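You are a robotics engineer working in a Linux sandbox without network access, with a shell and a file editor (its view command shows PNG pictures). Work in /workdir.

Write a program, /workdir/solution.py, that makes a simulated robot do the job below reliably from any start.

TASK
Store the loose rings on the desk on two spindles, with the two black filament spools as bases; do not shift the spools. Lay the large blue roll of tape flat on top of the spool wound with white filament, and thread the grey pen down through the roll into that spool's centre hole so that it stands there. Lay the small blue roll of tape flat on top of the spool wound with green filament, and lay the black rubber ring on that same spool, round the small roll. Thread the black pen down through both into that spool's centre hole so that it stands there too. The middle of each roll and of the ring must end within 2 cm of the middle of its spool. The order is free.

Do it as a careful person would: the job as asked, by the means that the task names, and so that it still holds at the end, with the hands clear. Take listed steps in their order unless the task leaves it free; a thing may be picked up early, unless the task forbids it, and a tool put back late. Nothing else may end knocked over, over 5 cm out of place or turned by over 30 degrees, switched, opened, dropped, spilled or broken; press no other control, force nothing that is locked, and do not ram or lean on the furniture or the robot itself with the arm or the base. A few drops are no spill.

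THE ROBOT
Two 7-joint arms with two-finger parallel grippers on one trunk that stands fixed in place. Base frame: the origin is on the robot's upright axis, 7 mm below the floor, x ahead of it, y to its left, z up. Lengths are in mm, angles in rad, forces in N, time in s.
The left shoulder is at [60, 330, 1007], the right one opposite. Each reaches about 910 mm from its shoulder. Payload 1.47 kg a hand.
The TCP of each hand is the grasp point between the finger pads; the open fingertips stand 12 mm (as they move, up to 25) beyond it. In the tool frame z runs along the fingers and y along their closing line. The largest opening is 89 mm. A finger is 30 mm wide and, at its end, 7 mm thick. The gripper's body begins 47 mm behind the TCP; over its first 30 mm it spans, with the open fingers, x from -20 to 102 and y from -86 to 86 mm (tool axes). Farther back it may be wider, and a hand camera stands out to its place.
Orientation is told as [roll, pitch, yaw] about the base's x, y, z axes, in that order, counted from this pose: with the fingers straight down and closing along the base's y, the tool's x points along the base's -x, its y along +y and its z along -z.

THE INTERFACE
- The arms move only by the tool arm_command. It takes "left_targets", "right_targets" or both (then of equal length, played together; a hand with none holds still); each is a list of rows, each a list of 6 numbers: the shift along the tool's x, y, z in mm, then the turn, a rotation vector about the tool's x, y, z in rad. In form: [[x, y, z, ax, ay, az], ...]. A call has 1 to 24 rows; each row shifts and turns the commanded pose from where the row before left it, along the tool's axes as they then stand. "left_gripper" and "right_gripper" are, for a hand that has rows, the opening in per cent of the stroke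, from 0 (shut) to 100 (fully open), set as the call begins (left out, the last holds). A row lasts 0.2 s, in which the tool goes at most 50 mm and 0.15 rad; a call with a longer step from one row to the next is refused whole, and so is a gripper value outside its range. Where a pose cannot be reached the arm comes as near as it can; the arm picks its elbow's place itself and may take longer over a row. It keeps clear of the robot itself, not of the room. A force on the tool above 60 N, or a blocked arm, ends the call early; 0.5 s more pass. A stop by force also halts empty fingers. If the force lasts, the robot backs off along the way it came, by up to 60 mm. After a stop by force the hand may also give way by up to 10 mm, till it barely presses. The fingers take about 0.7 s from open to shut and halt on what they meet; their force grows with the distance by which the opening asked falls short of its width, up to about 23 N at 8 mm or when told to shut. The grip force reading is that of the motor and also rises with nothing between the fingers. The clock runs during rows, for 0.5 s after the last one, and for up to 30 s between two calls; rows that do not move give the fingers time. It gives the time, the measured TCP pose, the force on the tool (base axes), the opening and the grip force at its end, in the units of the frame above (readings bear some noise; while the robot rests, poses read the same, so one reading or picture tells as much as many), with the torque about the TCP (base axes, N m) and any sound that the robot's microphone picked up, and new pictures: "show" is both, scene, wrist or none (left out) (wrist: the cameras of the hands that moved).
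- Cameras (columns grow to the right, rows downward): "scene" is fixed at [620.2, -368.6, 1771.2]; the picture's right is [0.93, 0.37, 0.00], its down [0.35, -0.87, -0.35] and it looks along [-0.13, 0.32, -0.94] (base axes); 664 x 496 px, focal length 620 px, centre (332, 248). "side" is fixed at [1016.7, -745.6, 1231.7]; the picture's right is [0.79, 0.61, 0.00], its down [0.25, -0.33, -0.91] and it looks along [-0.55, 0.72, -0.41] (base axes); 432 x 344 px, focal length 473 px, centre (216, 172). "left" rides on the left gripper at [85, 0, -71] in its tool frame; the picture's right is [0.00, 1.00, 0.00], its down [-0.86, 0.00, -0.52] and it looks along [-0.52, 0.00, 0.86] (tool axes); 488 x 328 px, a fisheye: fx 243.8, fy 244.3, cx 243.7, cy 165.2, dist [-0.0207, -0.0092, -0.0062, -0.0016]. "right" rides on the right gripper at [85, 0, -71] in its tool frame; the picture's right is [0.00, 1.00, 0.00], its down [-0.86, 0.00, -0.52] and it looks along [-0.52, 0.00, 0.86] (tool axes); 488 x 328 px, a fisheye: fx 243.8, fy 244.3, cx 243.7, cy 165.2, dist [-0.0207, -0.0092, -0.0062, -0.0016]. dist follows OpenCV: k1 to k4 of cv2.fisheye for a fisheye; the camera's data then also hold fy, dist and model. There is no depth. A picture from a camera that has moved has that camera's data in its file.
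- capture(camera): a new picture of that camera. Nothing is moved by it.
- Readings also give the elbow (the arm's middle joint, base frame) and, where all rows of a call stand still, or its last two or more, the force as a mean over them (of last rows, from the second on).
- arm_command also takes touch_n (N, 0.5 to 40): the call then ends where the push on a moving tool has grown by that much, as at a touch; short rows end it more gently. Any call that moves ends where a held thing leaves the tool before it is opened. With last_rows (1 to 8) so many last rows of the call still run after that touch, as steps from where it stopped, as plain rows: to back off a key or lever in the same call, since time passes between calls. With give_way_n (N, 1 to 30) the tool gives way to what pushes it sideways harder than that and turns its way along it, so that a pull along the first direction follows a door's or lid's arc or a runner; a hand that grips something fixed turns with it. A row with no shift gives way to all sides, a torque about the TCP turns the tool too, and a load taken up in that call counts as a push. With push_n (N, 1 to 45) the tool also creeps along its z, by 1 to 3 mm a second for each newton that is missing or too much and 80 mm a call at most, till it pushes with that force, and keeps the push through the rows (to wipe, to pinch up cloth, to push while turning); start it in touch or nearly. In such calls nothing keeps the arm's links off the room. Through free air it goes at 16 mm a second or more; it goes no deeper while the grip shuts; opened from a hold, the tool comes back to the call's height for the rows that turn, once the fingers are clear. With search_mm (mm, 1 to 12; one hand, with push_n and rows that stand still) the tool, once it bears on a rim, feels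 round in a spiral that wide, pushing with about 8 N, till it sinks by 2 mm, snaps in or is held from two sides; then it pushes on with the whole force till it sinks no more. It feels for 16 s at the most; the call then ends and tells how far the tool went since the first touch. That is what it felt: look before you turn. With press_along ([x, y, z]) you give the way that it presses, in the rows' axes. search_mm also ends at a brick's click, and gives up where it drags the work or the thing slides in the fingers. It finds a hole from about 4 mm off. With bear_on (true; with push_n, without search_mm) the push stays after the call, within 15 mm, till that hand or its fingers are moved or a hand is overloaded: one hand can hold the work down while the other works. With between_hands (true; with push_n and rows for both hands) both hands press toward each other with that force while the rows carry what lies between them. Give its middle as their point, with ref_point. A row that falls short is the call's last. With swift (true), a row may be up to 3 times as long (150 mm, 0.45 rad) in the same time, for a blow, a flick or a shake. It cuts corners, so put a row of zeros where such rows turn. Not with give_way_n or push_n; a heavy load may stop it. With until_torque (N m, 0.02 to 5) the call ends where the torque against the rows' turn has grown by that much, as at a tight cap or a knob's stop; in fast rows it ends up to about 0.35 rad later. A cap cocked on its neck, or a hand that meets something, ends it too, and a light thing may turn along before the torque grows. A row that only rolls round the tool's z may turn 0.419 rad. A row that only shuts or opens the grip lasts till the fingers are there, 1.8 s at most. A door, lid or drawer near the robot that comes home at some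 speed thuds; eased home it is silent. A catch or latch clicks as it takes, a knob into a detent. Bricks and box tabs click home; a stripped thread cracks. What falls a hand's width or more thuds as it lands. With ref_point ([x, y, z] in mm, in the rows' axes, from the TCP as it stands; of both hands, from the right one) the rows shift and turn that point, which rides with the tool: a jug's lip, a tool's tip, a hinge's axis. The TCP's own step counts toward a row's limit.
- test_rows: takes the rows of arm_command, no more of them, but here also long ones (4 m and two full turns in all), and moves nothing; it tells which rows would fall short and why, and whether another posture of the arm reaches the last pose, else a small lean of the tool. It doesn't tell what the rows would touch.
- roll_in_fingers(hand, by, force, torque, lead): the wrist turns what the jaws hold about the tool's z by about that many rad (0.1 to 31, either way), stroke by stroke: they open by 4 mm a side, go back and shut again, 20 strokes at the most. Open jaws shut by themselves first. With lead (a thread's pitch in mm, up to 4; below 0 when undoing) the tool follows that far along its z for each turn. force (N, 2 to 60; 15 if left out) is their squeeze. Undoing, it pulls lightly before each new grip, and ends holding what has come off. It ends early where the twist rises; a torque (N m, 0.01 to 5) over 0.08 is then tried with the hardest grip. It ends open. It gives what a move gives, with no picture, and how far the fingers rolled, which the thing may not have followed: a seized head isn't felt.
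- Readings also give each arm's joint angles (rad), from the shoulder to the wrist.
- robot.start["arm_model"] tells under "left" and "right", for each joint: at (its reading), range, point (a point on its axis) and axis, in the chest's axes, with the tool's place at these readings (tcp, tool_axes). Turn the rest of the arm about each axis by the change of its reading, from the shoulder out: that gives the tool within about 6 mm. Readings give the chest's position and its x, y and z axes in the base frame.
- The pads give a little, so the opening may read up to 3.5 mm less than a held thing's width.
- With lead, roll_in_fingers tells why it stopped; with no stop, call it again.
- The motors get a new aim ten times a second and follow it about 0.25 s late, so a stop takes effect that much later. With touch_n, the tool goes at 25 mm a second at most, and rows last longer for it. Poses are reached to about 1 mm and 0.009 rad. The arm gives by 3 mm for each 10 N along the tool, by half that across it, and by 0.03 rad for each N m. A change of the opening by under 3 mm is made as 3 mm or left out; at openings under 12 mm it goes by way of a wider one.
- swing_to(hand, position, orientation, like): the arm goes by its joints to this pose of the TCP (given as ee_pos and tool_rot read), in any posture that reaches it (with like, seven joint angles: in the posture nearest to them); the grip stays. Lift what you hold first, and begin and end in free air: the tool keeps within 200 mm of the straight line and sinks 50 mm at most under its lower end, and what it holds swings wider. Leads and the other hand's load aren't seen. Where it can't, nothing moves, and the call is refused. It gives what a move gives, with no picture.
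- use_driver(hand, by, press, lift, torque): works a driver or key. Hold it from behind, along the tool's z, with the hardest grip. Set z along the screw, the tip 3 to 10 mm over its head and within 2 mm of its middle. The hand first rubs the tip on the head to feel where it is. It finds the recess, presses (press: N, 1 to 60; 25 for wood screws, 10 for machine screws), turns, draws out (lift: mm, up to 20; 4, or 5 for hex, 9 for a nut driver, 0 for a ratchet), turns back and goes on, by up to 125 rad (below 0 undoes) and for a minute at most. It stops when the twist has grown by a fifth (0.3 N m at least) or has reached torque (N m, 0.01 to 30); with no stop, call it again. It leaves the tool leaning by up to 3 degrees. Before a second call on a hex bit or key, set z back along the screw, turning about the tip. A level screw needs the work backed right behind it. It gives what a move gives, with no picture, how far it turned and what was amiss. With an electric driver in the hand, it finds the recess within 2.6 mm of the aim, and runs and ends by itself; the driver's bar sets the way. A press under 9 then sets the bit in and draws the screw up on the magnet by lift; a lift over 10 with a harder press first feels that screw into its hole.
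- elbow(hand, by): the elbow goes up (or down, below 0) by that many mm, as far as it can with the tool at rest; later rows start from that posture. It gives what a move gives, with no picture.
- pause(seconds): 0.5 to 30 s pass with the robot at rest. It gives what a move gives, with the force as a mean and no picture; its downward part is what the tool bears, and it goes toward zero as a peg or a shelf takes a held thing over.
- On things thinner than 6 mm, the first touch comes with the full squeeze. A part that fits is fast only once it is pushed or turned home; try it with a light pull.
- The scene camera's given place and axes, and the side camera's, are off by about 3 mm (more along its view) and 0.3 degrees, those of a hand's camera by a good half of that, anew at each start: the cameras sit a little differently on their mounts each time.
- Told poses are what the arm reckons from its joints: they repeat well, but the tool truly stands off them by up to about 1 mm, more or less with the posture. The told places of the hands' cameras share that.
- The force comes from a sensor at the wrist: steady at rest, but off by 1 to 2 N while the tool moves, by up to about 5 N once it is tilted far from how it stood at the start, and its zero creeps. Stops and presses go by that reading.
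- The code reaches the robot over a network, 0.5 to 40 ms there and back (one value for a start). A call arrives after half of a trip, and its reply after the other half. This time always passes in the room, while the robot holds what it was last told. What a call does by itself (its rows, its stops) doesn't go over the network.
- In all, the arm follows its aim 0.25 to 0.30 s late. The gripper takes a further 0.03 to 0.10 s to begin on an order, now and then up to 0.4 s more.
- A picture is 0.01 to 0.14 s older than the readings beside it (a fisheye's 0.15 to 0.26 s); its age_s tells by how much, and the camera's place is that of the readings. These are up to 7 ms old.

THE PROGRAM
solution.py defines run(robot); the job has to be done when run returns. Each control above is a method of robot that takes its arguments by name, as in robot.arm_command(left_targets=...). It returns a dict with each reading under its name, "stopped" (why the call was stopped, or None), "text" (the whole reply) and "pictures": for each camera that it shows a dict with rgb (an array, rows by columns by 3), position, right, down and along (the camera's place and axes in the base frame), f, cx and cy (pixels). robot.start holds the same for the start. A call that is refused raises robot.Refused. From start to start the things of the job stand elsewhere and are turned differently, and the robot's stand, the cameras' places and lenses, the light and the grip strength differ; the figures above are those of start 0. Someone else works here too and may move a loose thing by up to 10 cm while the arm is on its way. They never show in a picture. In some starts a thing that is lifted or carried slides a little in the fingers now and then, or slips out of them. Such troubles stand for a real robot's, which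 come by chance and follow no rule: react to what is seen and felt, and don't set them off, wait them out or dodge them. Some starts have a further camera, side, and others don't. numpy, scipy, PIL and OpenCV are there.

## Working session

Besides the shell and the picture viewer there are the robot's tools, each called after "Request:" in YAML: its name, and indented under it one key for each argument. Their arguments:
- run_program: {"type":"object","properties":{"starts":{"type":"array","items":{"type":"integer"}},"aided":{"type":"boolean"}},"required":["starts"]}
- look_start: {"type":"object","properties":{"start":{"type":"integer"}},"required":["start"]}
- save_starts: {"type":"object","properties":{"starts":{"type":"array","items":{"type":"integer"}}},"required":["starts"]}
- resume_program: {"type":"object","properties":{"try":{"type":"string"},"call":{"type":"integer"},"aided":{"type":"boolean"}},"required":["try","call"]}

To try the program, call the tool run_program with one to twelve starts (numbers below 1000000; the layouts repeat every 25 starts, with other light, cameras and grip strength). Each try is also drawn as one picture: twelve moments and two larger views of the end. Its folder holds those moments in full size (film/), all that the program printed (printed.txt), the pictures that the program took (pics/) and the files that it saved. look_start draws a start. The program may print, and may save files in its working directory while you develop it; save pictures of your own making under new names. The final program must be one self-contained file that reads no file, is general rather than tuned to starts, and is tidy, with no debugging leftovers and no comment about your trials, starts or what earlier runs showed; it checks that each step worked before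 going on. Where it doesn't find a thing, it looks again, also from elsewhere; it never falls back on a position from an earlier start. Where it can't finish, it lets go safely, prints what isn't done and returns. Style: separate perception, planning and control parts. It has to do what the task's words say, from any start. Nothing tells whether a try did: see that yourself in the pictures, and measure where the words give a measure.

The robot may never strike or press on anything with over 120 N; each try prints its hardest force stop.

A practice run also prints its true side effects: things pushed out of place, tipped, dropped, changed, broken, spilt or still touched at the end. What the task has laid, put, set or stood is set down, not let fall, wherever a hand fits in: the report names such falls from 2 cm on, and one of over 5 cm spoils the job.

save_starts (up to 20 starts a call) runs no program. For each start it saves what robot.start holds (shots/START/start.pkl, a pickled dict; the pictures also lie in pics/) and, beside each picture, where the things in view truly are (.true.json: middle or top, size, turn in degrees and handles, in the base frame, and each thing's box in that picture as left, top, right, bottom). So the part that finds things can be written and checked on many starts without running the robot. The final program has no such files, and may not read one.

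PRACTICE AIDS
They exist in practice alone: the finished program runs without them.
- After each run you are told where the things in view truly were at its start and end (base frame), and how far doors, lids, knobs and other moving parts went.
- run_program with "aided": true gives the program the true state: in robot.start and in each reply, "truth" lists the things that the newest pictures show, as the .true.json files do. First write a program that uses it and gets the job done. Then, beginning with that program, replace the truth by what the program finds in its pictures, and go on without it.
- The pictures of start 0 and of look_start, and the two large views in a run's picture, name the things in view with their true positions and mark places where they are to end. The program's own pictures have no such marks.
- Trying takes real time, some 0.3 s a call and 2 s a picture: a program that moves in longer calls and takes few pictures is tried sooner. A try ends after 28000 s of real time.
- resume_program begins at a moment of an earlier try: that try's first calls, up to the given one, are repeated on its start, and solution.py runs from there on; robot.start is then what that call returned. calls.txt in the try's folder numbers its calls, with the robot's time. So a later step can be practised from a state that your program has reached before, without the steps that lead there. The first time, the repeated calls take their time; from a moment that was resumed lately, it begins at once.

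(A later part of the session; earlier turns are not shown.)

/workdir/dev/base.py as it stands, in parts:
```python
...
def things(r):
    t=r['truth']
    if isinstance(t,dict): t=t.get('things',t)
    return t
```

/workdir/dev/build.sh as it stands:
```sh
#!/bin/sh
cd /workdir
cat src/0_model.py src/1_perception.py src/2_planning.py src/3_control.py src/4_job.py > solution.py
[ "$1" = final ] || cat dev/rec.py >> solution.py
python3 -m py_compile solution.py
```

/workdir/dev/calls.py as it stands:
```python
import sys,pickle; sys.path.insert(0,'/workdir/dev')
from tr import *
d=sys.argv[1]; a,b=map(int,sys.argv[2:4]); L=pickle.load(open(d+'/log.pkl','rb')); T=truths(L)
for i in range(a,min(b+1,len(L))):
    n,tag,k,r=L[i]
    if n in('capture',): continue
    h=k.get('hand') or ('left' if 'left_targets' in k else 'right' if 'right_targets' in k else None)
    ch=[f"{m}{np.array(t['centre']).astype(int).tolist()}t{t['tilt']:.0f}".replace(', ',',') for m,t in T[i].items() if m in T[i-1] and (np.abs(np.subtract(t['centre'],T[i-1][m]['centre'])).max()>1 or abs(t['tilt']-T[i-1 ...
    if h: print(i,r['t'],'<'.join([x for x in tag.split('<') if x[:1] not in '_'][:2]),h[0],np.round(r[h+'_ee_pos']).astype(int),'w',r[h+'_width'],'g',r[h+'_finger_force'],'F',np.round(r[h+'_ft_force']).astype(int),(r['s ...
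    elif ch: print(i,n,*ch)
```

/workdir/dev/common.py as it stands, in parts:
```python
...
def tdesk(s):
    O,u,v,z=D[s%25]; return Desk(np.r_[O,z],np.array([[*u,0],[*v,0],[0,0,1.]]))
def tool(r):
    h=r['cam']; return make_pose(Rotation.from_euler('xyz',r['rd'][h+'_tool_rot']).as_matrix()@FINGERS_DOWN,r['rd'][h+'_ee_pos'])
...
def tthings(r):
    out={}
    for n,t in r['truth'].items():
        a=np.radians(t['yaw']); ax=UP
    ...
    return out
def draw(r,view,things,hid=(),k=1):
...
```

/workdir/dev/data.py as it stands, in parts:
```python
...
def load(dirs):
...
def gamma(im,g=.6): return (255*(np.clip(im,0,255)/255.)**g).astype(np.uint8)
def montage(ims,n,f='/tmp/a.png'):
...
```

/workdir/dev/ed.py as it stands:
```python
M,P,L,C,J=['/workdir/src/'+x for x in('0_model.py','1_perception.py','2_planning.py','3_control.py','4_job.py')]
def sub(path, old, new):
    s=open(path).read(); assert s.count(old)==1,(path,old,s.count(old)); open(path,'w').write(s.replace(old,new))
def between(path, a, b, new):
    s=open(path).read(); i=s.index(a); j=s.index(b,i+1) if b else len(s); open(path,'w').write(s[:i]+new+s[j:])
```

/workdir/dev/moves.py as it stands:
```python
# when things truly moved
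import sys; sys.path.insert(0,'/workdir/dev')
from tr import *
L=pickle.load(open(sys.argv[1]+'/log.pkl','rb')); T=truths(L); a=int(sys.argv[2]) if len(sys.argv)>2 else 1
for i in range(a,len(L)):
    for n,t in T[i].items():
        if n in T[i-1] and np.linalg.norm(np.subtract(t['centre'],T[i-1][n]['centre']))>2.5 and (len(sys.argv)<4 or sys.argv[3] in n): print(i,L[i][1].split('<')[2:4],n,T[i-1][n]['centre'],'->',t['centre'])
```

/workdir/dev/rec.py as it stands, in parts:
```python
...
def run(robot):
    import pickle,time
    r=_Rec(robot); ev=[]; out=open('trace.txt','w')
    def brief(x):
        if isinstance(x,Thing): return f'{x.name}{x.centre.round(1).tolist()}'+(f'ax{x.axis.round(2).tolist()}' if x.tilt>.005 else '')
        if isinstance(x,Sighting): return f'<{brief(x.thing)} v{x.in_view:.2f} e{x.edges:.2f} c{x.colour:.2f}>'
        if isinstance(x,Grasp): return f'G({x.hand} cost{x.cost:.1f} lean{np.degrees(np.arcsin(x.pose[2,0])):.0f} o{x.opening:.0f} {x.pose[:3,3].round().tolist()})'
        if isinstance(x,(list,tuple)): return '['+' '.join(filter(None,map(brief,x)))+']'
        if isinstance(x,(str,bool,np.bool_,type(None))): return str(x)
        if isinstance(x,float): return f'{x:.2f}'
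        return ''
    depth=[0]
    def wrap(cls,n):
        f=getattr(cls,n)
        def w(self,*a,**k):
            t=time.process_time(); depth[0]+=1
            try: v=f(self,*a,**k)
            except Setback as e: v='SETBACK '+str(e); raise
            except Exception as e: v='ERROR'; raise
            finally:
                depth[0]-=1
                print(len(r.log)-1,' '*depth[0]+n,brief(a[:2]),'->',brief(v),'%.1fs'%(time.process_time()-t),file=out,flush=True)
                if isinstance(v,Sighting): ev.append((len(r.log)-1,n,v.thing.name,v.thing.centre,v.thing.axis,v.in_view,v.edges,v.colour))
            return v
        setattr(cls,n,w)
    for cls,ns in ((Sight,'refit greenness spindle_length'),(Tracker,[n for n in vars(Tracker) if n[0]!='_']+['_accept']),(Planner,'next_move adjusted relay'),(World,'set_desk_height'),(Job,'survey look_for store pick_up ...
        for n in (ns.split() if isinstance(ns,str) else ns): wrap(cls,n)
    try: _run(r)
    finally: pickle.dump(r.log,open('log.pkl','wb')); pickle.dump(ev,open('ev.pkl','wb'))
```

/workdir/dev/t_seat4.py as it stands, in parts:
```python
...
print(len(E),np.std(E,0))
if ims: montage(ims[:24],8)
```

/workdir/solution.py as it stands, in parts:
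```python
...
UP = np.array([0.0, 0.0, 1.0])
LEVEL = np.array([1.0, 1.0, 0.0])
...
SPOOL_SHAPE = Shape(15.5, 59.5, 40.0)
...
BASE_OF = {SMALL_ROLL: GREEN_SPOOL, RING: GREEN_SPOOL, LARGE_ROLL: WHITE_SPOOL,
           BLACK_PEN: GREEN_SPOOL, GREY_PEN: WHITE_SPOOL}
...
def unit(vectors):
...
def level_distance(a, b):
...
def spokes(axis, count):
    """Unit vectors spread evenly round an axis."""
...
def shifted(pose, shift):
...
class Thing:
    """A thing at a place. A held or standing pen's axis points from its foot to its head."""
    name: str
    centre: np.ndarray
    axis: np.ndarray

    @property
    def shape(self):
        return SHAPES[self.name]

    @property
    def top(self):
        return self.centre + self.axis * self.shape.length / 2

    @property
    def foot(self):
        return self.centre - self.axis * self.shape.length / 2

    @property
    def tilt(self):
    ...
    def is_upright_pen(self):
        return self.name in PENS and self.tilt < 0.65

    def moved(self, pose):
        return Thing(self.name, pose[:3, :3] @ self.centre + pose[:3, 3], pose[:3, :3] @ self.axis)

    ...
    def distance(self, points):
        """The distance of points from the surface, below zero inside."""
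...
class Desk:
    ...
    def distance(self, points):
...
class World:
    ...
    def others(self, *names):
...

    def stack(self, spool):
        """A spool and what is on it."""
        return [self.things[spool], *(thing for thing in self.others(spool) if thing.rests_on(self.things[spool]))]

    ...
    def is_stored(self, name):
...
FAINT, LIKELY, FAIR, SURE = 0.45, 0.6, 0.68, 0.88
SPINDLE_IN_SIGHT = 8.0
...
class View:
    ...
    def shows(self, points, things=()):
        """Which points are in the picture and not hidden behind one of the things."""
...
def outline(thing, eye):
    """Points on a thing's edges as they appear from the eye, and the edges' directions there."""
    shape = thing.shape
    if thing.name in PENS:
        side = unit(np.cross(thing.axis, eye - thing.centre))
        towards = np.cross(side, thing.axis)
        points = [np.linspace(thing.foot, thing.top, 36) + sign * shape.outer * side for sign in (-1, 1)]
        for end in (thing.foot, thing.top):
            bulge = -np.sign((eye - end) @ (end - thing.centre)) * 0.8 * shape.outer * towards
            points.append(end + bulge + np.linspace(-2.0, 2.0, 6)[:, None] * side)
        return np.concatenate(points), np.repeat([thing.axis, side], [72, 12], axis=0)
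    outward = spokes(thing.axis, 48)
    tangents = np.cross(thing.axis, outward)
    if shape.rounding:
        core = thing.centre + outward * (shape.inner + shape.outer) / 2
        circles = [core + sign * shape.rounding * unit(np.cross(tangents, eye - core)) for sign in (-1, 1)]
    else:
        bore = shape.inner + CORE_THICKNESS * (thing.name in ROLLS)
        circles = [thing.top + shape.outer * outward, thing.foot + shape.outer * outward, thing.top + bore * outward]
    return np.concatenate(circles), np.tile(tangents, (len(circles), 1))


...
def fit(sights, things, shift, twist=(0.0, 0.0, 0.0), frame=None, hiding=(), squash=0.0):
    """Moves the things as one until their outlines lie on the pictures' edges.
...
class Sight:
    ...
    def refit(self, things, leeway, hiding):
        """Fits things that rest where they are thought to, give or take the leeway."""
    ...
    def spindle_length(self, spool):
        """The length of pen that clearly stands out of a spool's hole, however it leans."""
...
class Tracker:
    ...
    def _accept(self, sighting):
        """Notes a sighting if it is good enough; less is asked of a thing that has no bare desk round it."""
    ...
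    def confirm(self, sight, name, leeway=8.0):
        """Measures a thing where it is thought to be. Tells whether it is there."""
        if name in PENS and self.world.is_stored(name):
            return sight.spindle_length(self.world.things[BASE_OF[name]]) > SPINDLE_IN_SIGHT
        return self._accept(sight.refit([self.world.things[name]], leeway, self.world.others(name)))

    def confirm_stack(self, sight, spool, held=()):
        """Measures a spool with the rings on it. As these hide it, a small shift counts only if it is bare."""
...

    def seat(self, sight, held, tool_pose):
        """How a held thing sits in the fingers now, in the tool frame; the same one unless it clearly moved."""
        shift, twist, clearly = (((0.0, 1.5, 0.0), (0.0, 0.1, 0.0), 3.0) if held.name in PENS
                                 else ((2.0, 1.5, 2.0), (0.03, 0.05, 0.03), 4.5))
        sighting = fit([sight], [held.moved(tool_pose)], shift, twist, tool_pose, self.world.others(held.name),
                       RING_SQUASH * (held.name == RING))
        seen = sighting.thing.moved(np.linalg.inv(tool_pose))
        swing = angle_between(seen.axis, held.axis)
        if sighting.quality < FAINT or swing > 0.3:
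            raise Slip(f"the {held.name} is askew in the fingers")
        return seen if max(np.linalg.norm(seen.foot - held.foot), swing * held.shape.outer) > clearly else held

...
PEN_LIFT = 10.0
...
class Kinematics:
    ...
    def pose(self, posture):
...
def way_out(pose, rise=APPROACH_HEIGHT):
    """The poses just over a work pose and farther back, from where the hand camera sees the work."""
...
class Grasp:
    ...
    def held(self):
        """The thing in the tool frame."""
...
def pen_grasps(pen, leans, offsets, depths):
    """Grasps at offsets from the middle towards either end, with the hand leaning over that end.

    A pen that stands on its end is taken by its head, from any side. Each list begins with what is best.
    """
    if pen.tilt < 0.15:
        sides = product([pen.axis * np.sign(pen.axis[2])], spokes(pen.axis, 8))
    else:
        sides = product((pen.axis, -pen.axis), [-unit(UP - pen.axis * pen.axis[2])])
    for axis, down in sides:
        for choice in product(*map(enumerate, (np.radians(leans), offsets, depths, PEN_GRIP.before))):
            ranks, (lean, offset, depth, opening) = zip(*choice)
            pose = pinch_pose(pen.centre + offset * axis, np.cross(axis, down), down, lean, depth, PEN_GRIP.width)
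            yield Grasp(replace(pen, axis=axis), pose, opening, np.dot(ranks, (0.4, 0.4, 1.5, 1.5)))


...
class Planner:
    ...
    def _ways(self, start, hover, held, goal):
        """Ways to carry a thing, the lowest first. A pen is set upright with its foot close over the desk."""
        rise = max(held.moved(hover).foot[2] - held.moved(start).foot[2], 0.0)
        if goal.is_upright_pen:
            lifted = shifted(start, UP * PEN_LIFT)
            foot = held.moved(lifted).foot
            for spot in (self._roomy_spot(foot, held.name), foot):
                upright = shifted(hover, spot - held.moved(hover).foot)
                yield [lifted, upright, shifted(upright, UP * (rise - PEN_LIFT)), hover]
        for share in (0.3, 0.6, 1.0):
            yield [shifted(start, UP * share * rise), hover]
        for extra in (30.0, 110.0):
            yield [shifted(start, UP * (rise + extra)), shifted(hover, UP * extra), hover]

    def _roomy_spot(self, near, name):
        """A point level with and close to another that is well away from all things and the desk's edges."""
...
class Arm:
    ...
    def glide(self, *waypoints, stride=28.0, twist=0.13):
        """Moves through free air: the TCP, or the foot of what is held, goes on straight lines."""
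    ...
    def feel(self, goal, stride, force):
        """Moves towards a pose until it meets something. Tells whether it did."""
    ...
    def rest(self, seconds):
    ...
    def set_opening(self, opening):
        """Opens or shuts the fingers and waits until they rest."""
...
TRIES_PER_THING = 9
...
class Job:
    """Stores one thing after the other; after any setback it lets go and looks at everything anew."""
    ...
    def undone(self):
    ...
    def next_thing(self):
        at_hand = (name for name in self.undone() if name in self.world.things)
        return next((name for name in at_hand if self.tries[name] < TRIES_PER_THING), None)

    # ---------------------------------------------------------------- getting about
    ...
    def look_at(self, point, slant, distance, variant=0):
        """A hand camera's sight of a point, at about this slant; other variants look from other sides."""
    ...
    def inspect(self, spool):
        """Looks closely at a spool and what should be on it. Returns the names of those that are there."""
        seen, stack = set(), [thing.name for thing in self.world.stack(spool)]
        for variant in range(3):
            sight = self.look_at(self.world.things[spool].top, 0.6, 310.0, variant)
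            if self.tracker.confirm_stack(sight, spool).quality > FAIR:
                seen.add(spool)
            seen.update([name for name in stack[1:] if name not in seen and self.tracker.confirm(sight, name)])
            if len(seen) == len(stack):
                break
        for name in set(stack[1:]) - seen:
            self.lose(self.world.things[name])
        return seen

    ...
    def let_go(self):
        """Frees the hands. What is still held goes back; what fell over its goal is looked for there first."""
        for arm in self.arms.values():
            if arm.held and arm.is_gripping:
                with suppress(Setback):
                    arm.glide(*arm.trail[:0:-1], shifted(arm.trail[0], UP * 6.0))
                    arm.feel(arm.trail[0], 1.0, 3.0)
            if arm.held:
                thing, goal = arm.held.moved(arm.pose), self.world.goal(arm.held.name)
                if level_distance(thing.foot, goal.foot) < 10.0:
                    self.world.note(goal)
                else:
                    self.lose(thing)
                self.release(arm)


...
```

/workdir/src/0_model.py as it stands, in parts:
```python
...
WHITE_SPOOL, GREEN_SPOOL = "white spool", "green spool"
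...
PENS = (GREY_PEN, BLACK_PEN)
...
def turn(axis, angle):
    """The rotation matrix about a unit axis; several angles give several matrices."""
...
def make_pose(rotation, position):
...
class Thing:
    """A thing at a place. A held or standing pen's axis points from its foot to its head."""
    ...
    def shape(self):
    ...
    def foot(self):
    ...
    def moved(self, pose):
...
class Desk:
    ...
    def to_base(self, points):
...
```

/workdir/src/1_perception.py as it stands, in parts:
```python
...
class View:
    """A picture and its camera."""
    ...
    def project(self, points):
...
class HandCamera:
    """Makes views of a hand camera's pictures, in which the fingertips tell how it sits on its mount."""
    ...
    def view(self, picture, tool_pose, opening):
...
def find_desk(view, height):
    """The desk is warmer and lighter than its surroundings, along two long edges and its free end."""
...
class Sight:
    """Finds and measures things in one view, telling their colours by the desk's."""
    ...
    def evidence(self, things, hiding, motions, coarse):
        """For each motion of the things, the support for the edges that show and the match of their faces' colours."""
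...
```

View /tmp/a.png

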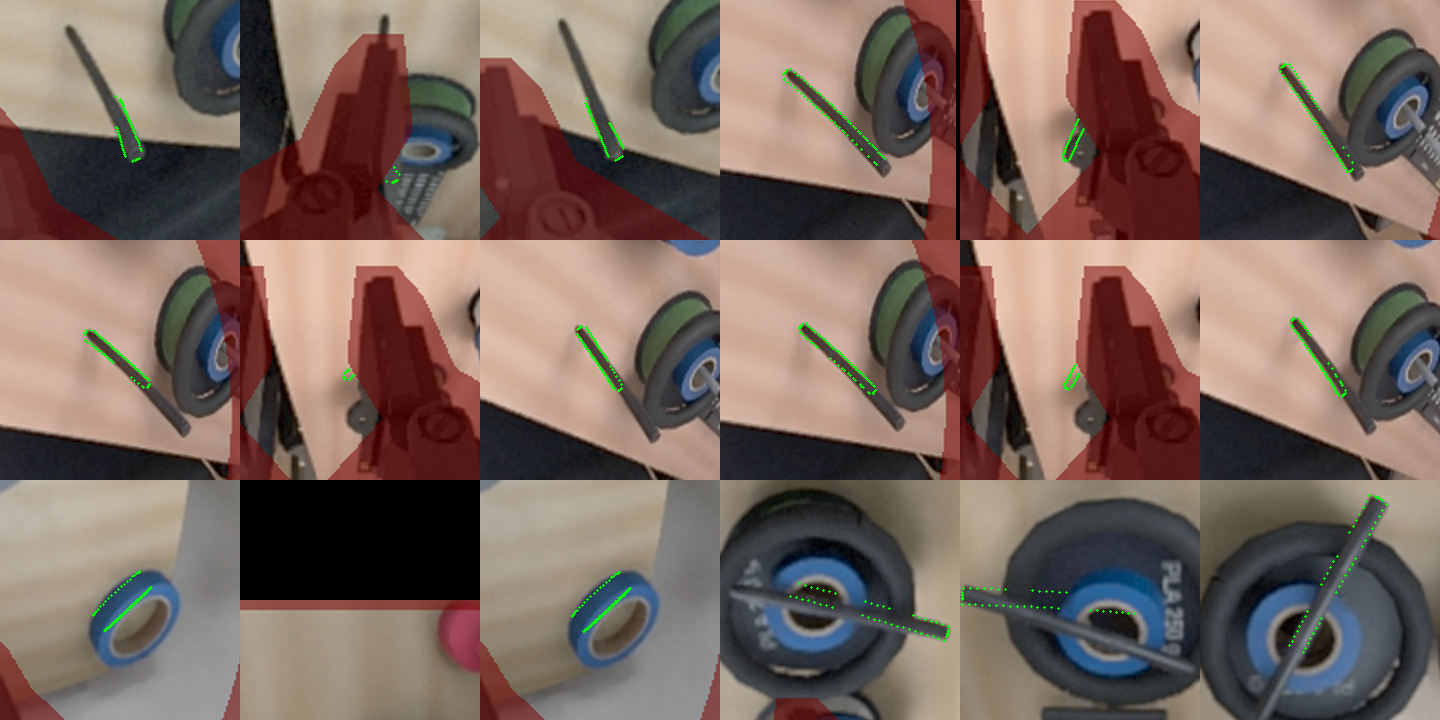

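```bash
cd /workdir && cat > dev/t_seat5.py <<'E'
import sys,re; sys.path.insert(0,'/workdir/dev')
from common import *
S=pickle.load(open('/tmp/s1.pkl','rb'))+pickle.load(open('/tmp/s2.pkl','rb')); ims=[]
for k in S:
    r=k['r']
    if f"{r['s']}:{r['i']}" not in sys.argv: continue
    T=tthings(r); d=tdesk(r['s']); d.corner[2]=T[WHITE_SPOOL].foot[2]; P=tool(r); n=min(PENS,key=lambda m:np.linalg.norm(T[m].centre-P[:3,3]))
    cam=HandCamera(); cam.offsets=list(k['off']); v=cam.view(r['pic'],P,r['rd'][r['cam']+'_width']); s=Sight(v,d); h=Thing(n,k['c'],k['a']).moved(P)
    a=np.arange(-.2,.061,.02); Ms=P@make_pose(turn((0,1.,0),a),np.zeros(3))@np.linalg.inv(P)
    for co in(True,False):
        su,c=s.evidence([h],[],Ms,co); print(r['s'],co,su.shape[1],(100*(su.mean(1)+.25*c.mean(1))).round(0).astype(int))
    x,y=v.project(h.foot).astype(int); f=lambda im:np.pad(im,((200,200),(200,200),(0,0)))[(y+20)*5:(y+120)*5,(x+20)*5:(x+60)*5]
    ims+=[f(draw(r,v,[h],(),5)),f(draw(r,v,[],(),5))]
print(a.round(2)); montage(ims,8)
E
python3 dev/t_seat5.py 88:146 61:157 56:195 79:168
```

```text
61 True 66 [67 67 67 67 68 68 68 67 66 67 70 68 62 61]
61 False 66 [67 68 67 67 68 69 69 69 69 67 72 68 59 57]
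79 True 67 [59 58 57 57 57 56 58 60 63 64 60 55 54 51]
79 False 67 [66 65 65 66 67 66 67 68 73 72 65 61 61 59]
88 True 67 [51 52 51 51 52 52 52 51 51 52 50 49 49 50]
88 False 67 [57 60 59 61 62 62 61 59 60 62 60 58 58 59]
56 True 60 [73 73 73 74 74 73 72 71 70 69 67 66 66 63]
56 False 60 [79 79 79 81 83 83 80 79 77 75 74 74 73 69]
[-0.2  -0.18 -0.16 -0.14 -0.12 -0.1  -0.08 -0.06 -0.04 -0.02 -0.    0.02
  0.04  0.06]
```

View /tmp/a.png

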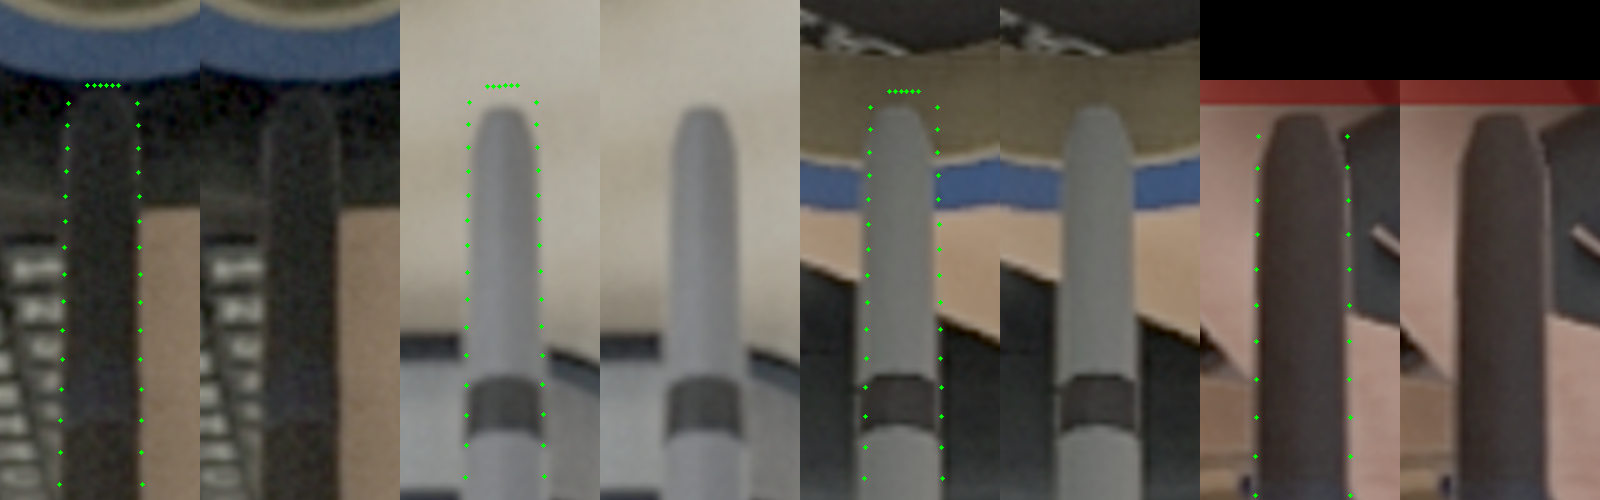

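```bash
cd /workdir && grep -E 'seat|lower|SETBACK|pick_up' runs/029_start78/trace.txt | awk '$1<135' | cut -c1-200; python3 dev/calls.py runs/029_start78 60 82 | cut -c1-200; grep -n "fell short" runs/029_start78/trace.txt | head -1 | cut -c1-60;  python3 dev/moves.py runs/029_start78 0 'green spool'
```

```text
23  pick_up [G(right cost0.7 lean0 o84 [499.0, 172.0, 764.0]) small roll[587.9, -201.1, 787.2]] -> True 0.6s
26  seat [small roll[-0.0, 0.0, 16.9]] -> small roll[-0.0, 0.0, 16.9] 0.1s
29   seat [small roll[-0.0, 0.0, 16.9]] -> small roll[-0.0, 0.0, 16.9] 0.1s
32   lower [] -> True 0.0s
53  pick_up [G(left cost2.8 lean20 o42 [751.0, -8.0, 768.0]) rubber ring[586.1, -200.1, 787.3]] -> True 0.4s
56  seat [rubber ring[-3.2, -59.0, 20.7]ax[0.34, 0.0, -0.94]] -> rubber ring[-3.2, -59.0, 20.7]ax[0.34, 0.0, -0.94] 0.1s
59   seat [rubber ring[-3.2, -59.0, 20.7]ax[0.34, 0.0, -0.94]] -> rubber ring[-12.0, -58.4, 22.0]ax[0.49, -0.04, -0.87] 0.0s
62   lower [] -> False 0.0s
65   lower [] -> False 0.0s
68   lower [] -> False 0.0s
68  put_down [rubber ring[586.1, -200.1, 787.3]] -> SETBACK the rubber ring did not go down to its place 0.3s
68 store [rubber ring] -> SETBACK the rubber ring did not go down to its place 1.2s
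73 let_go [] -> SETBACK the left arm did not get through: it fell short 0.0s
105  pick_up [G(left cost3.2 lean20 o42 [809.0, 82.0, 768.0]) rubber ring[586.1, -200.1, 787.7]] -> True 0.4s
108  seat [rubber ring[-3.2, 59.0, 20.7]ax[0.34, -0.0, -0.94]] -> rubber ring[-3.2, 59.0, 20.7]ax[0.34, -0.0, -0.94] 0.0s
111   seat [rubber ring[-3.2, 59.0, 20.7]ax[0.34, -0.0, -0.94]] -> rubber ring[-3.2, 59.0, 20.7]ax[0.34, -0.0, -0.94] 0.0s
115   lower [] -> True 0.0s
134  pick_up [G(left cost0.3 lean0 o42 [588.0, 281.0, 768.0]) large roll[584.0, 23.1, 790.5]] -> True 0.4s
60 87.1 glide<lower l [ 558 -250  850] w 20.9 g 27.6 F [ 0  0 -2]  rubber ring[589,-200,821]t8
61 89.9 feel<lower l [ 558 -250  824] w 20.9 g 27.9 F [ 0  0 -1] row 11 : the force on the tool changed by a rubber ring[589,-200,795]t7
62 91.0 glide<lower l [ 558 -250  850] w 20.9 g 27.8 F [ 0  0 -2]  rubber ring[589,-199,821]t7
63 92.2 glide<lower l [ 560 -246  850] w 20.9 g 27.9 F [ 0  0 -2]  rubber ring[591,-196,821]t7
64 95.2 feel<lower l [ 561 -246  822] w 20.9 g 27.8 F [ 0  1 -1] row 12 : the force on the tool changed by a rubber ring[592,-195,794]t7 small roll[585,-198,787]t0 green spool[586,-199,757]t0
65 96.3 glide<lower l [ 560 -245  849] w 20.9 g 27.6 F [ 0  0 -2]  rubber ring[591,-194,821]t7
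66 97.5 glide<lower l [ 556 -254  850] w 20.9 g 27.9 F [ 0  0 -2]  rubber ring[587,-203,821]t7
67 100.4 feel<lower l [ 556 -254  823] w 20.9 g 27.7 F [ 0  1 -1] row 12 : the force on the tool changed by a rubber ring[587,-203,795]t7
68 101.6 glide<lower l [ 555 -254  849] w 20.9 g 27.9 F [ 0  0 -2]  rubber ring[586,-204,821]t7
69 106.8 glide<let_go l [752 -11 785] w 21.2 g 28.0 F [-17   5  13]  rubber ring[801,23,760]t12
70 109.0 set_opening<release l [752 -10 785] w 24.4 g 0.1 F [0 0 0]  rubber ring[799,24,747]t0
72 112.1 set_opening<release l [752 -10 785] w 30.4 g 0.1 F [0 0 0] 
73 114.7 glide<release l [740  17 889] w 30.4 g 0.0 F [0 0 0] 
74 117.3 swing<travel l [ 320  382 1077] w 30.4 g 0.0 F [0 0 0] 
76 119.1 swing<travel r [512   5 986] w 71.9 g 0.0 F [0 0 0] 
79 122.1 swing<travel r [ 514 -180  986] w 71.9 g 0.1 F [0 0 0] 
82 126.8 swing<travel r [725   4 977] w 71.9 g 0.0 F [0 0 0] 
94:73 let_go [] -> SETBACK the left arm did not get through:
0 [] green spool [586.0, -199.0, 757.0] -> [588.0, -201.0, 757.0]
64 ['feel', 'lower'] green spool [588.0, -201.0, 757.0] -> [586.0, -199.0, 757.0]
```

```bash
cd /workdir && python3 - <<'E'
exec(open('dev/ed.py').read())
sub(M,'''    def moved(self, pose):
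        return Thing(''','''    @property
    def is_leaning_pen(self):
        return self.is_upright_pen and self.tilt > 0.15

    def moved(self, pose):
        return Thing(''')
sub(M,'return self.name in PENS and self.tilt < 0.65','return self.name in PENS and self.tilt < 0.75')
sub(M,'''    def stack(self, spool):''','''    def spindle_poses(self, name):
        """The ways in which a pen can rest in its spool's hole: upright, or leaning to any side."""
        goal, spool = self.goal(name), self.things[BASE_OF[name]]
        axes = unit(UP + 0.5 * spokes(UP, 12))
        return [goal, *(Thing(name, spool.centre + (goal.centre - spool.centre)[2] * axis, axis) for axis in axes)]

    def stack(self, spool):''')
sub(P,'* 0.8 * shape.outer * towards','* 0.55 * shape.outer * towards')
sub(P,'''        if name in PENS and self.world.is_stored(name):
            return sight.spindle_length(self.world.things[BASE_OF[name]]) > SPINDLE_IN_SIGHT
        return self._accept(sight.refit([self.world.things[name]], leeway, self.world.others(name)))
''','''        thing = self.world.things[name]
        if name in PENS and self.world.is_stored(name) and not thing.is_leaning_pen:
            return sight.spindle_length(self.world.things[BASE_OF[name]]) > SPINDLE_IN_SIGHT
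        return self._accept(sight.refit([thing], leeway, self.world.others(name)))

    def _spindle_sightings(self, sights, name):
        """Sightings of a pen in its spool's hole, the upright one first."""
        hole = make_pose(np.eye(3), self.world.things[BASE_OF[name]].centre)
        return [fit(sights, [guess], (2.5, 2.5, 1.0), 0.1 * guess.is_leaning_pen * LEVEL, hole, self.world.others(name))
                for guess in self.world.spindle_poses(name)]

    def measure_lean(self, sights, name):
        """Notes how a stored pen stands, from sights from several sides. Tells whether they clearly show it."""
        best = max(self._spindle_sightings(sights, name),
                   key=lambda sighting: sighting.quality - 0.1 * (sighting.thing.tilt > 0.0))
        return best.quality > LIKELY and self._accept(best)
''')
sub(P,'''        shift, twist, clearly = (((0.0, 1.5, 0.0), (0.0, 0.1, 0.0), 3.0) if held.name in PENS
''','''        if held.name in PENS and not self._stands_out(held.moved(tool_pose).foot, sight.view):
            return held
        shift, twist, clearly = (((0.0, 1.5, 0.0), (0.0, 0.1, 0.0), 3.3) if held.name in PENS
''')
sub(P,'''    def seat(self, sight, held, tool_pose):''','''    def _stands_out(self, point, view):
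        """Whether a point is in view with none of the things close behind it."""
        ray = point + np.arange(0.0, 200.0, 10.0)[:, None] * unit(point - view.eye)
        return view.shows(ray)[0] and all(thing.distance(ray).min() > 15.0 for thing in self.world.others())

    def seat(self, sight, held, tool_pose):''')
sub(L,'''    if pen.tilt < 0.15:
''','''    if pen.is_upright_pen and not pen.is_leaning_pen:
''')
sub(L,'''            for spot in (self._roomy_spot(foot, held.name), foot):
''','''            in_hole = level_distance(foot, goal.foot) < SPOOL_SHAPE.outer and foot[2] < goal.foot[2] + SPOOL_SHAPE.length
            for spot in [goal.foot + UP * PEN_LIFT] if in_hole else [self._roomy_spot(foot, held.name), foot]:
''')
between(J,'''        seen, stack = set(), [thing.name''','''        for name in set(stack[1:]) - seen:''','''        stack = [thing.name for thing in self.world.stack(spool)]
        spindles = [name for name in stack if name in PENS and self.world.is_stored(name)]
        seen, sights = set(), []
        while len(sights) < 3 and (spindles or len(seen) < len(stack)):
            sight = self.look_at(self.world.things[spool].top, 0.6, 310.0, len(sights))
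            sights.append(sight)
            if self.tracker.confirm_stack(sight, spool).quality > FAIR:
                seen.add(spool)
            seen.update([name for name in stack[1:] if name not in seen and self.tracker.confirm(sight, name)])
        seen.update(name for name in spindles if self.tracker.measure_lean(sights, name))
''')
sub(J,'''        at_hand = (name for name in self.undone() if name in self.world.things)
        return next((name for name in at_hand if self.tries[name] < TRIES_PER_THING), None)
''','''        """The next thing to store, else a pen to straighten, else None."""
        due = [name for name in self.undone() if name in self.world.things and self.tries[name] < TRIES_PER_THING]
        due += [thing.name for thing in self.world.others()
                if thing.is_leaning_pen and self.tries[thing.name] < TRIES_PER_THING / 2]
        return due[0] if due else None
''')
sub(J,'''                    arm.glide(*arm.trail[:0:-1], shifted(arm.trail[0], UP * 6.0))
                    arm.feel(arm.trail[0], 1.0, 3.0)
''','''                    arm.glide(*arm.trail[:0:-1], shifted(arm.trail[0], UP * 25.0))
                    arm.feel(arm.trail[0], 1.0, 5.0)
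''')
sub('dev/rec.py',"[n for n in vars(Tracker) if n[0]!='_']+['_accept']","[n for n in vars(Tracker) if n[0]!='_']+['_accept','_spindle_sightings']")
open('dev/lean.py','w').write('''
# ---- development: pens set down askew, to practise the straightening ----
_release=Job.release
def _askew(self,arm):
    n=arm.held.name
    if n in PENS and self.tries[n]==1 and self.world.is_stored(n) and arm.is_gripping:
        rng=np.random.default_rng(int(arm.pose[0,3]*100)); d=spokes(UP,72)[rng.integers(72)]
        f=arm.held.moved(arm.aim).foot; Rm=turn(d,.12); arm.glide(make_pose(Rm,f-Rm@f+UP)@arm.aim)
        h=arm.held; arm.held=None; arm.set_opening(89); arm.rest(1); arm.glide(*way_out(arm.aim)); return
    _release(self,arm)
Job.release=_askew
''')
s=open('dev/t_seat4.py').read().replace("if ims: montage(ims[:24],8)",""); open('dev/t_seat4.py','w').write(s)
E
dev/build.sh && cat dev/lean.py >> solution.py; OMP_NUM_THREADS=1 python3 dev/t_seat4.py
```

```text
028_start59 176 black pen true [4.  0.1] 90 meas [0. 0.] BAD
029_start75 147 grey pen true [0.4 2.3] 90 meas [1.3 0.7] 
029_start79 168 grey pen true [-0.3  1.2] 90 meas [1.4 0.7] 
029_start89 163 grey pen true [ -0.8 -14.1] 91 meas [0. 0.] 
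021_start12 109 black pen true [3.9 0.3] 94 meas [3.  1.6] 
021_start12 183 grey pen true [1.5 1.2] 92 meas [4.6 2.5] BAD
021_start14 110 black pen true [0.3 0.1] 92 meas [1.5 0.7] 
021_start8 109 black pen true [3.  1.5] 92 meas [2.2 1.4] 
024_start50 195 black pen true [0.5 1. ] 91 meas [1.4 0.7] 
runs/024_start54 217 SLIP [-37.  -0. -33.]
024_start54 258 grey pen true [ 0.9 43.9] 89 meas [0. 0.] 
024_start54 409 grey pen true [13.6 -8. ] 111 meas [11.1  4.6] BAD
024_start55 107 black pen true [-0.3  1.9] 90 meas [1.2 0.7] 
027_start50 371 black pen true [4.7 0.5] 89 meas [1.6 0.8] BAD
027_start52 289 black pen true [3.8 2.6] 89 meas [0. 0.] BAD
027_start52 367 grey pen true [3.3 0.7] 91 meas [1.4 0.7] 
027_start56 369 grey pen true [0.7 1.8] 90 meas [4.3 2.3] BAD
018_start6 149 grey pen true [0.1 2.9] 90 meas [1.7 0.9] 
99 [1.197369   4.86906578]
```

Request:
run_program:
  starts: [100,101,105,112]
  aided: true

```text
start 100: the program ran to its end; ended at 495 s after 333 calls; force stops 0; side effects: none; picture: runs/030_start100/film.png
truly, at the start (base frame, mm): masking tape middle [593.0, 108.0, 759.0], turned -46.0 degrees; filament spool middle [566.0, -79.0, 767.0], turned 43.0 degrees; pen middle [386.0, -115.0, 751.0], turned -10.0 degrees; insulating tape middle [475.0, 51.0, 756.0], turned 142.0 degrees; filament spool middle [660.0, -221.0, 767.0], turned 41.0 degrees; ball stand middle [812.0, -123.0, 757.0], turned -49.0 degrees; pen middle [513.0, -321.0, 751.0], turned 169.0 degrees; rubber stress toy middle [768.0, 18.0, 773.0], turned -49.0 degrees
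truly, at the end (base frame, mm): masking tape middle [567.0, -78.0, 799.0], turned -62.0 degrees; filament spool middle [566.0, -79.0, 767.0], turned 43.0 degrees; pen middle [565.0, -81.0, 817.0], turned 73.0 degrees; insulating tape middle [660.0, -221.0, 796.0], turned 108.0 degrees; filament spool middle [660.0, -221.0, 767.0], turned 41.0 degrees; ball stand middle [659.0, -212.0, 797.0], turned 150.0 degrees; pen middle [664.0, -236.0, 813.0], turned -73.0 degrees; flannel shirt middle [409.0, 576.0, 1446.0], turned -49.0 degrees
truly, parts that move: keyboard one key slides from 0 (shut) to 3 (open) mm: -0 at the start, -0 to -0 on the way, -0 at the end; keyboard letter q key slides from 0 (shut) to 3 (open) mm: -0 at the start, -0 to -0 on the way, -0 at the end; keyboard esc key slides from 0 (shut) to 3 (open) mm: -0 at the start, -0 to -0 on the way, -0 at the end; keyboard letter a key slides from 0 (shut) to 3 (open) mm: -0 at the start, -0 to -0 on the way, -0 at the end; keyboard letter z key slides from 0 (shut) to 3 (open) mm: -0 at the start, -0 to -0 on the way, -0 at the end; keyboard two key slides from 0 (shut) to 3 (open) mm: -0 at the start, -0 to -0 on the way, -0 at the end; keyboard letter w key slides from 0 (shut) to 3 (open) mm: -0 at the start, -0 to -0 on the way, -0 at the end; keyboard letter s key slides from 0 (shut) to 3 (open) mm: -0 at the start, -0 to -0 on the way, -0 at the end
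Setback: the black pen is no longer where it was.
Setback: the black pen is no longer where it was.
Setback: the black pen is no longer where it was.
Setback: the black pen is no longer where it was.

start 101: the simulator could not run this start; take another

start 105: the program ran to its end; ended at 418 s after 281 calls; force stops 0; side effects: none; picture: runs/030_start105/film.png
truly, at the start (base frame, mm): masking tape middle [588.0, 158.0, 753.0], turned -114.0 degrees; filament spool middle [586.0, -67.0, 761.0], turned -46.0 degrees; pen middle [383.0, -64.0, 745.0], turned 170.0 degrees; insulating tape middle [459.0, 64.0, 750.0], turned 142.0 degrees; filament spool middle [581.0, -334.0, 761.0], turned -27.0 degrees; ball stand middle [786.0, -87.0, 751.0], turned 42.0 degrees; pen middle [514.0, -161.0, 745.0], turned 107.0 degrees; keyboard esc key middle [697.0, -380.0, 756.0], slid to -0.0 (shut 0.0, open 3.0); keyboard letter z key middle [721.0, -376.0, 756.0], slid to -0.0 (shut 0.0, open 3.0); keyboard letter a key middle [731.0, -357.0, 756.0], slid to -0.0 (shut 0.0, open 3.0); keyboard letter x key middle [734.0, -391.0, 756.0], slid to -0.0 (shut 0.0, open 3.0); keyboard letter q key middle [742.0, -340.0, 756.0], slid to -0.0 (shut 0.0, open 3.0); keyboard letter s key middle [743.0, -372.0, 756.0], slid to -0.0 (shut 0.0, open 3.0); keyboard one key middle [751.0, -322.0, 756.0], slid to -0.0 (shut 0.0, open 3.0); keyboard letter w key middle [754.0, -355.0, 756.0], slid to -0.0 (shut 0.0, open 3.0); keyboard letter c key middle [747.0, -406.0, 756.0], slid to -0.0 (shut 0.0, open 3.0)
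truly, at the end (base frame, mm): masking tape middle [584.0, -65.0, 793.0], turned -136.0 degrees; filament spool middle [586.0, -67.0, 761.0], turned -46.0 degrees; pen middle [580.0, -62.0, 811.0], turned 145.0 degrees; insulating tape middle [580.0, -332.0, 790.0], turned 88.0 degrees; filament spool middle [581.0, -334.0, 761.0], turned -27.0 degrees; ball stand middle [575.0, -326.0, 791.0], turned -89.0 degrees; pen middle [574.0, -318.0, 806.0], turned -67.0 degrees; flannel shirt middle [368.0, 587.0, 1440.0], turned -46.0 degrees
truly, parts that move: keyboard esc key slides from 0 (shut) to 3 (open) mm: -0 at the start, -0 to -0 on the way, -0 at the end; keyboard letter z key slides from 0 (shut) to 3 (open) mm: -0 at the start, -0 to -0 on the way, -0 at the end; keyboard letter a key slides from 0 (shut) to 3 (open) mm: -0 at the start, -0 to -0 on the way, -0 at the end; keyboard letter x key slides from 0 (shut) to 3 (open) mm: -0 at the start, -0 to -0 on the way, -0 at the end; keyboard letter q key slides from 0 (shut) to 3 (open) mm: -0 at the start, -0 to -0 on the way, -0 at the end; keyboard letter s key slides from 0 (shut) to 3 (open) mm: -0 at the start, -0 to -0 on the way, -0 at the end; keyboard one key slides from 0 (shut) to 3 (open) mm: -0 at the start, -0 to -0 on the way, -0 at the end; keyboard letter w key slides from 0 (shut) to 3 (open) mm: -0 at the start, -0 to -0 on the way, -0 at the end
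Setback: the grey pen slipped.

start 112: the program ran to its end; ended at 547 s after 333 calls; force stops 0; side effects: none; picture: runs/030_start112/film.png
truly, at the start (base frame, mm): masking tape middle [737.0, 252.0, 750.0], turned 12.0 degrees; filament spool middle [654.0, 59.0, 757.0], turned 34.0 degrees; pen middle [419.0, 39.0, 742.0], turned -103.0 degrees; insulating tape middle [552.0, 199.0, 747.0], turned 82.0 degrees; filament spool middle [665.0, -230.0, 757.0], turned 138.0 degrees; ball stand middle [813.0, -42.0, 747.0], turned 34.0 degrees; pen middle [531.0, -86.0, 742.0], turned 2.0 degrees; flannel shirt middle [418.0, 672.0, 1437.0], turned -46.0 degrees; keyboard esc key middle [744.0, -296.0, 752.0], slid to -0.0 (shut 0.0, open 3.0)
truly, at the end (base frame, mm): masking tape middle [655.0, 57.0, 790.0], turned -8.0 degrees; filament spool middle [654.0, 59.0, 757.0], turned 34.0 degrees; pen middle [655.0, 58.0, 807.0], turned 20.0 degrees; insulating tape middle [665.0, -231.0, 787.0], turned 47.0 degrees; filament spool middle [665.0, -230.0, 757.0], turned 138.0 degrees; ball stand middle [658.0, -228.0, 787.0], turned 56.0 degrees; pen middle [670.0, -246.0, 803.0], turned 109.0 degrees; flannel shirt middle [418.0, 672.0, 1437.0], turned -46.0 degrees
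truly, parts that move: keyboard esc key slides from 0 (shut) to 3 (open) mm: -0 at the start, -0 to -0 on the way, -0 at the end; keyboard one key slides from 0 (shut) to 3 (open) mm: -0 at the start, -0 to -0 on the way, -0 at the end; keyboard letter q key slides from 0 (shut) to 3 (open) mm: -0 at the start, -0 to -0 on the way, -0 at the end; keyboard letter a key slides from 0 (shut) to 3 (open) mm: -0 at the start, -0 to -0 on the way, -0 at the end; keyboard two key slides from 0 (shut) to 3 (open) mm: -0 at the start, -0 to -0 on the way, -0 at the end; keyboard letter z key slides from 0 (shut) to 3 (open) mm: -0 at the start, -0 to -0 on the way, -0 at the end; keyboard letter w key slides from 0 (shut) to 3 (open) mm: -0 at the start, -0 to -0 on the way, -0 at the end; keyboard letter s key slides from 0 (shut) to 3 (open) mm: -0 at the start, -0 to -0 on the way, -0 at the end
Setback: the spools were not both found.
Setback: the spools were not both found.
```

```bash
cd /workdir && grep -v -E '_accept' runs/030_start112/trace.txt | awk '$1<12' | cut -c1-190 | head -16;  grep -E 'survey' runs/030_start112/trace.txt | cut -c1-100; python3 - <<'E'
import sys; sys.path.insert(0,'dev')
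from common import *
R=[r for r in load(['runs/030_start112']) if r['cam']=='scene']; L=pickle.load(open('runs/030_start112/log.pkl','rb')); ims=[]
print(tdesk(112).corner,tdesk(112).axes[0])
for p in [L[0][3]['pictures']['scene']]+[r['pic'] for r in R[:3]]:
    v=View(p); d=find_desk(v,740.); print(d.corner.round(),d.axes[0].round(2)); im=gamma(p['rgb']).copy()
    cv2.polylines(im,[v.project(d.to_base([(1000,0,0),(0,0,0),(0,550,0),(1000,550,0)])).astype(np.int32)],False,(0,255,0)); ims.append(im)
montage(ims,2)
E
```

```text
0 let_go [] -> None 0.0s
3   refit [[white spool[647.8, 67.1, 760.0]] 3.00] -> <white spool[649.0, 65.0, 760.0] v1.43 e0.98 c1.00> 0.0s
3   refit [[white spool[653.4, -207.5, 760.0]] 3.00] -> <white spool[657.2, -217.6, 760.0] v1.43 e0.59 c1.00> 0.0s
3   refit [[white spool[779.5, -266.7, 760.0]] 3.00] -> <white spool[782.8, -274.3, 760.0] v1.44 e0.44 c1.00> 0.0s
3   refit [[white spool[937.8, -67.7, 760.0]] 3.00] -> <white spool[939.0, -71.0, 760.0] v1.43 e0.17 c0.66> 0.0s
3  locate [white spool] -> True 0.2s
3   refit [[green spool[653.4, -207.5, 760.0]] 3.00] -> <green spool[657.2, -217.6, 760.0] v1.43 e0.59 c1.00> 0.0s
3   refit [[green spool[779.5, -266.7, 760.0]] 3.00] -> <green spool[782.8, -274.3, 760.0] v1.44 e0.44 c1.00> 0.0s
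3   refit [[green spool[937.8, -67.7, 760.0]] 3.00] -> <green spool[939.0, -71.0, 760.0] v1.43 e0.17 c0.66> 0.0s
3  locate [green spool] -> False 0.2s
3   refit [[small roll[547.4, 203.5, 749.5]] 3.00] -> <small roll[548.5, 203.9, 749.5] v1.44 e1.00 c1.00> 0.0s
3  locate [small roll] -> True 0.1s
3   refit [[rubber ring[807.0, -35.3, 749.6]] 3.00] -> <rubber ring[808.1, -35.5, 749.6] v1.14 e1.00 c1.00> 0.0s
3   refit [[rubber ring[665.7, -229.0, 749.6]] 3.00] -> <rubber ring[663.1, -228.2, 749.6] v1.14 e0.46 c0.96> 0.0s
3  locate [rubber ring] -> True 0.1s
3   refit [[large roll[731.0, 257.7, 752.5]] 3.00] -> <large roll[731.9, 257.7, 752.5] v1.43 e1.00 c1.00> 0.0s
40 survey [] -> SETBACK the spools were not both found 26.6s
81 survey [] -> SETBACK the spools were not both found 25.7s
89 survey [] -> None 4.5s
280 survey [] -> None 5.3s
332 survey [] -> None 4.6s
[688.32020397 395.98057953 737.        ] [ 0.69465837 -0.7193398   0.        ]
[684. 399. 740.] [ 0.69 -0.72  0.  ]
[684. 399. 740.] [ 0.69 -0.72  0.  ]
[684. 399. 740.] [ 0.69 -0.72  0.  ]
[684. 399. 740.] [ 0.69 -0.72  0.  ]
```

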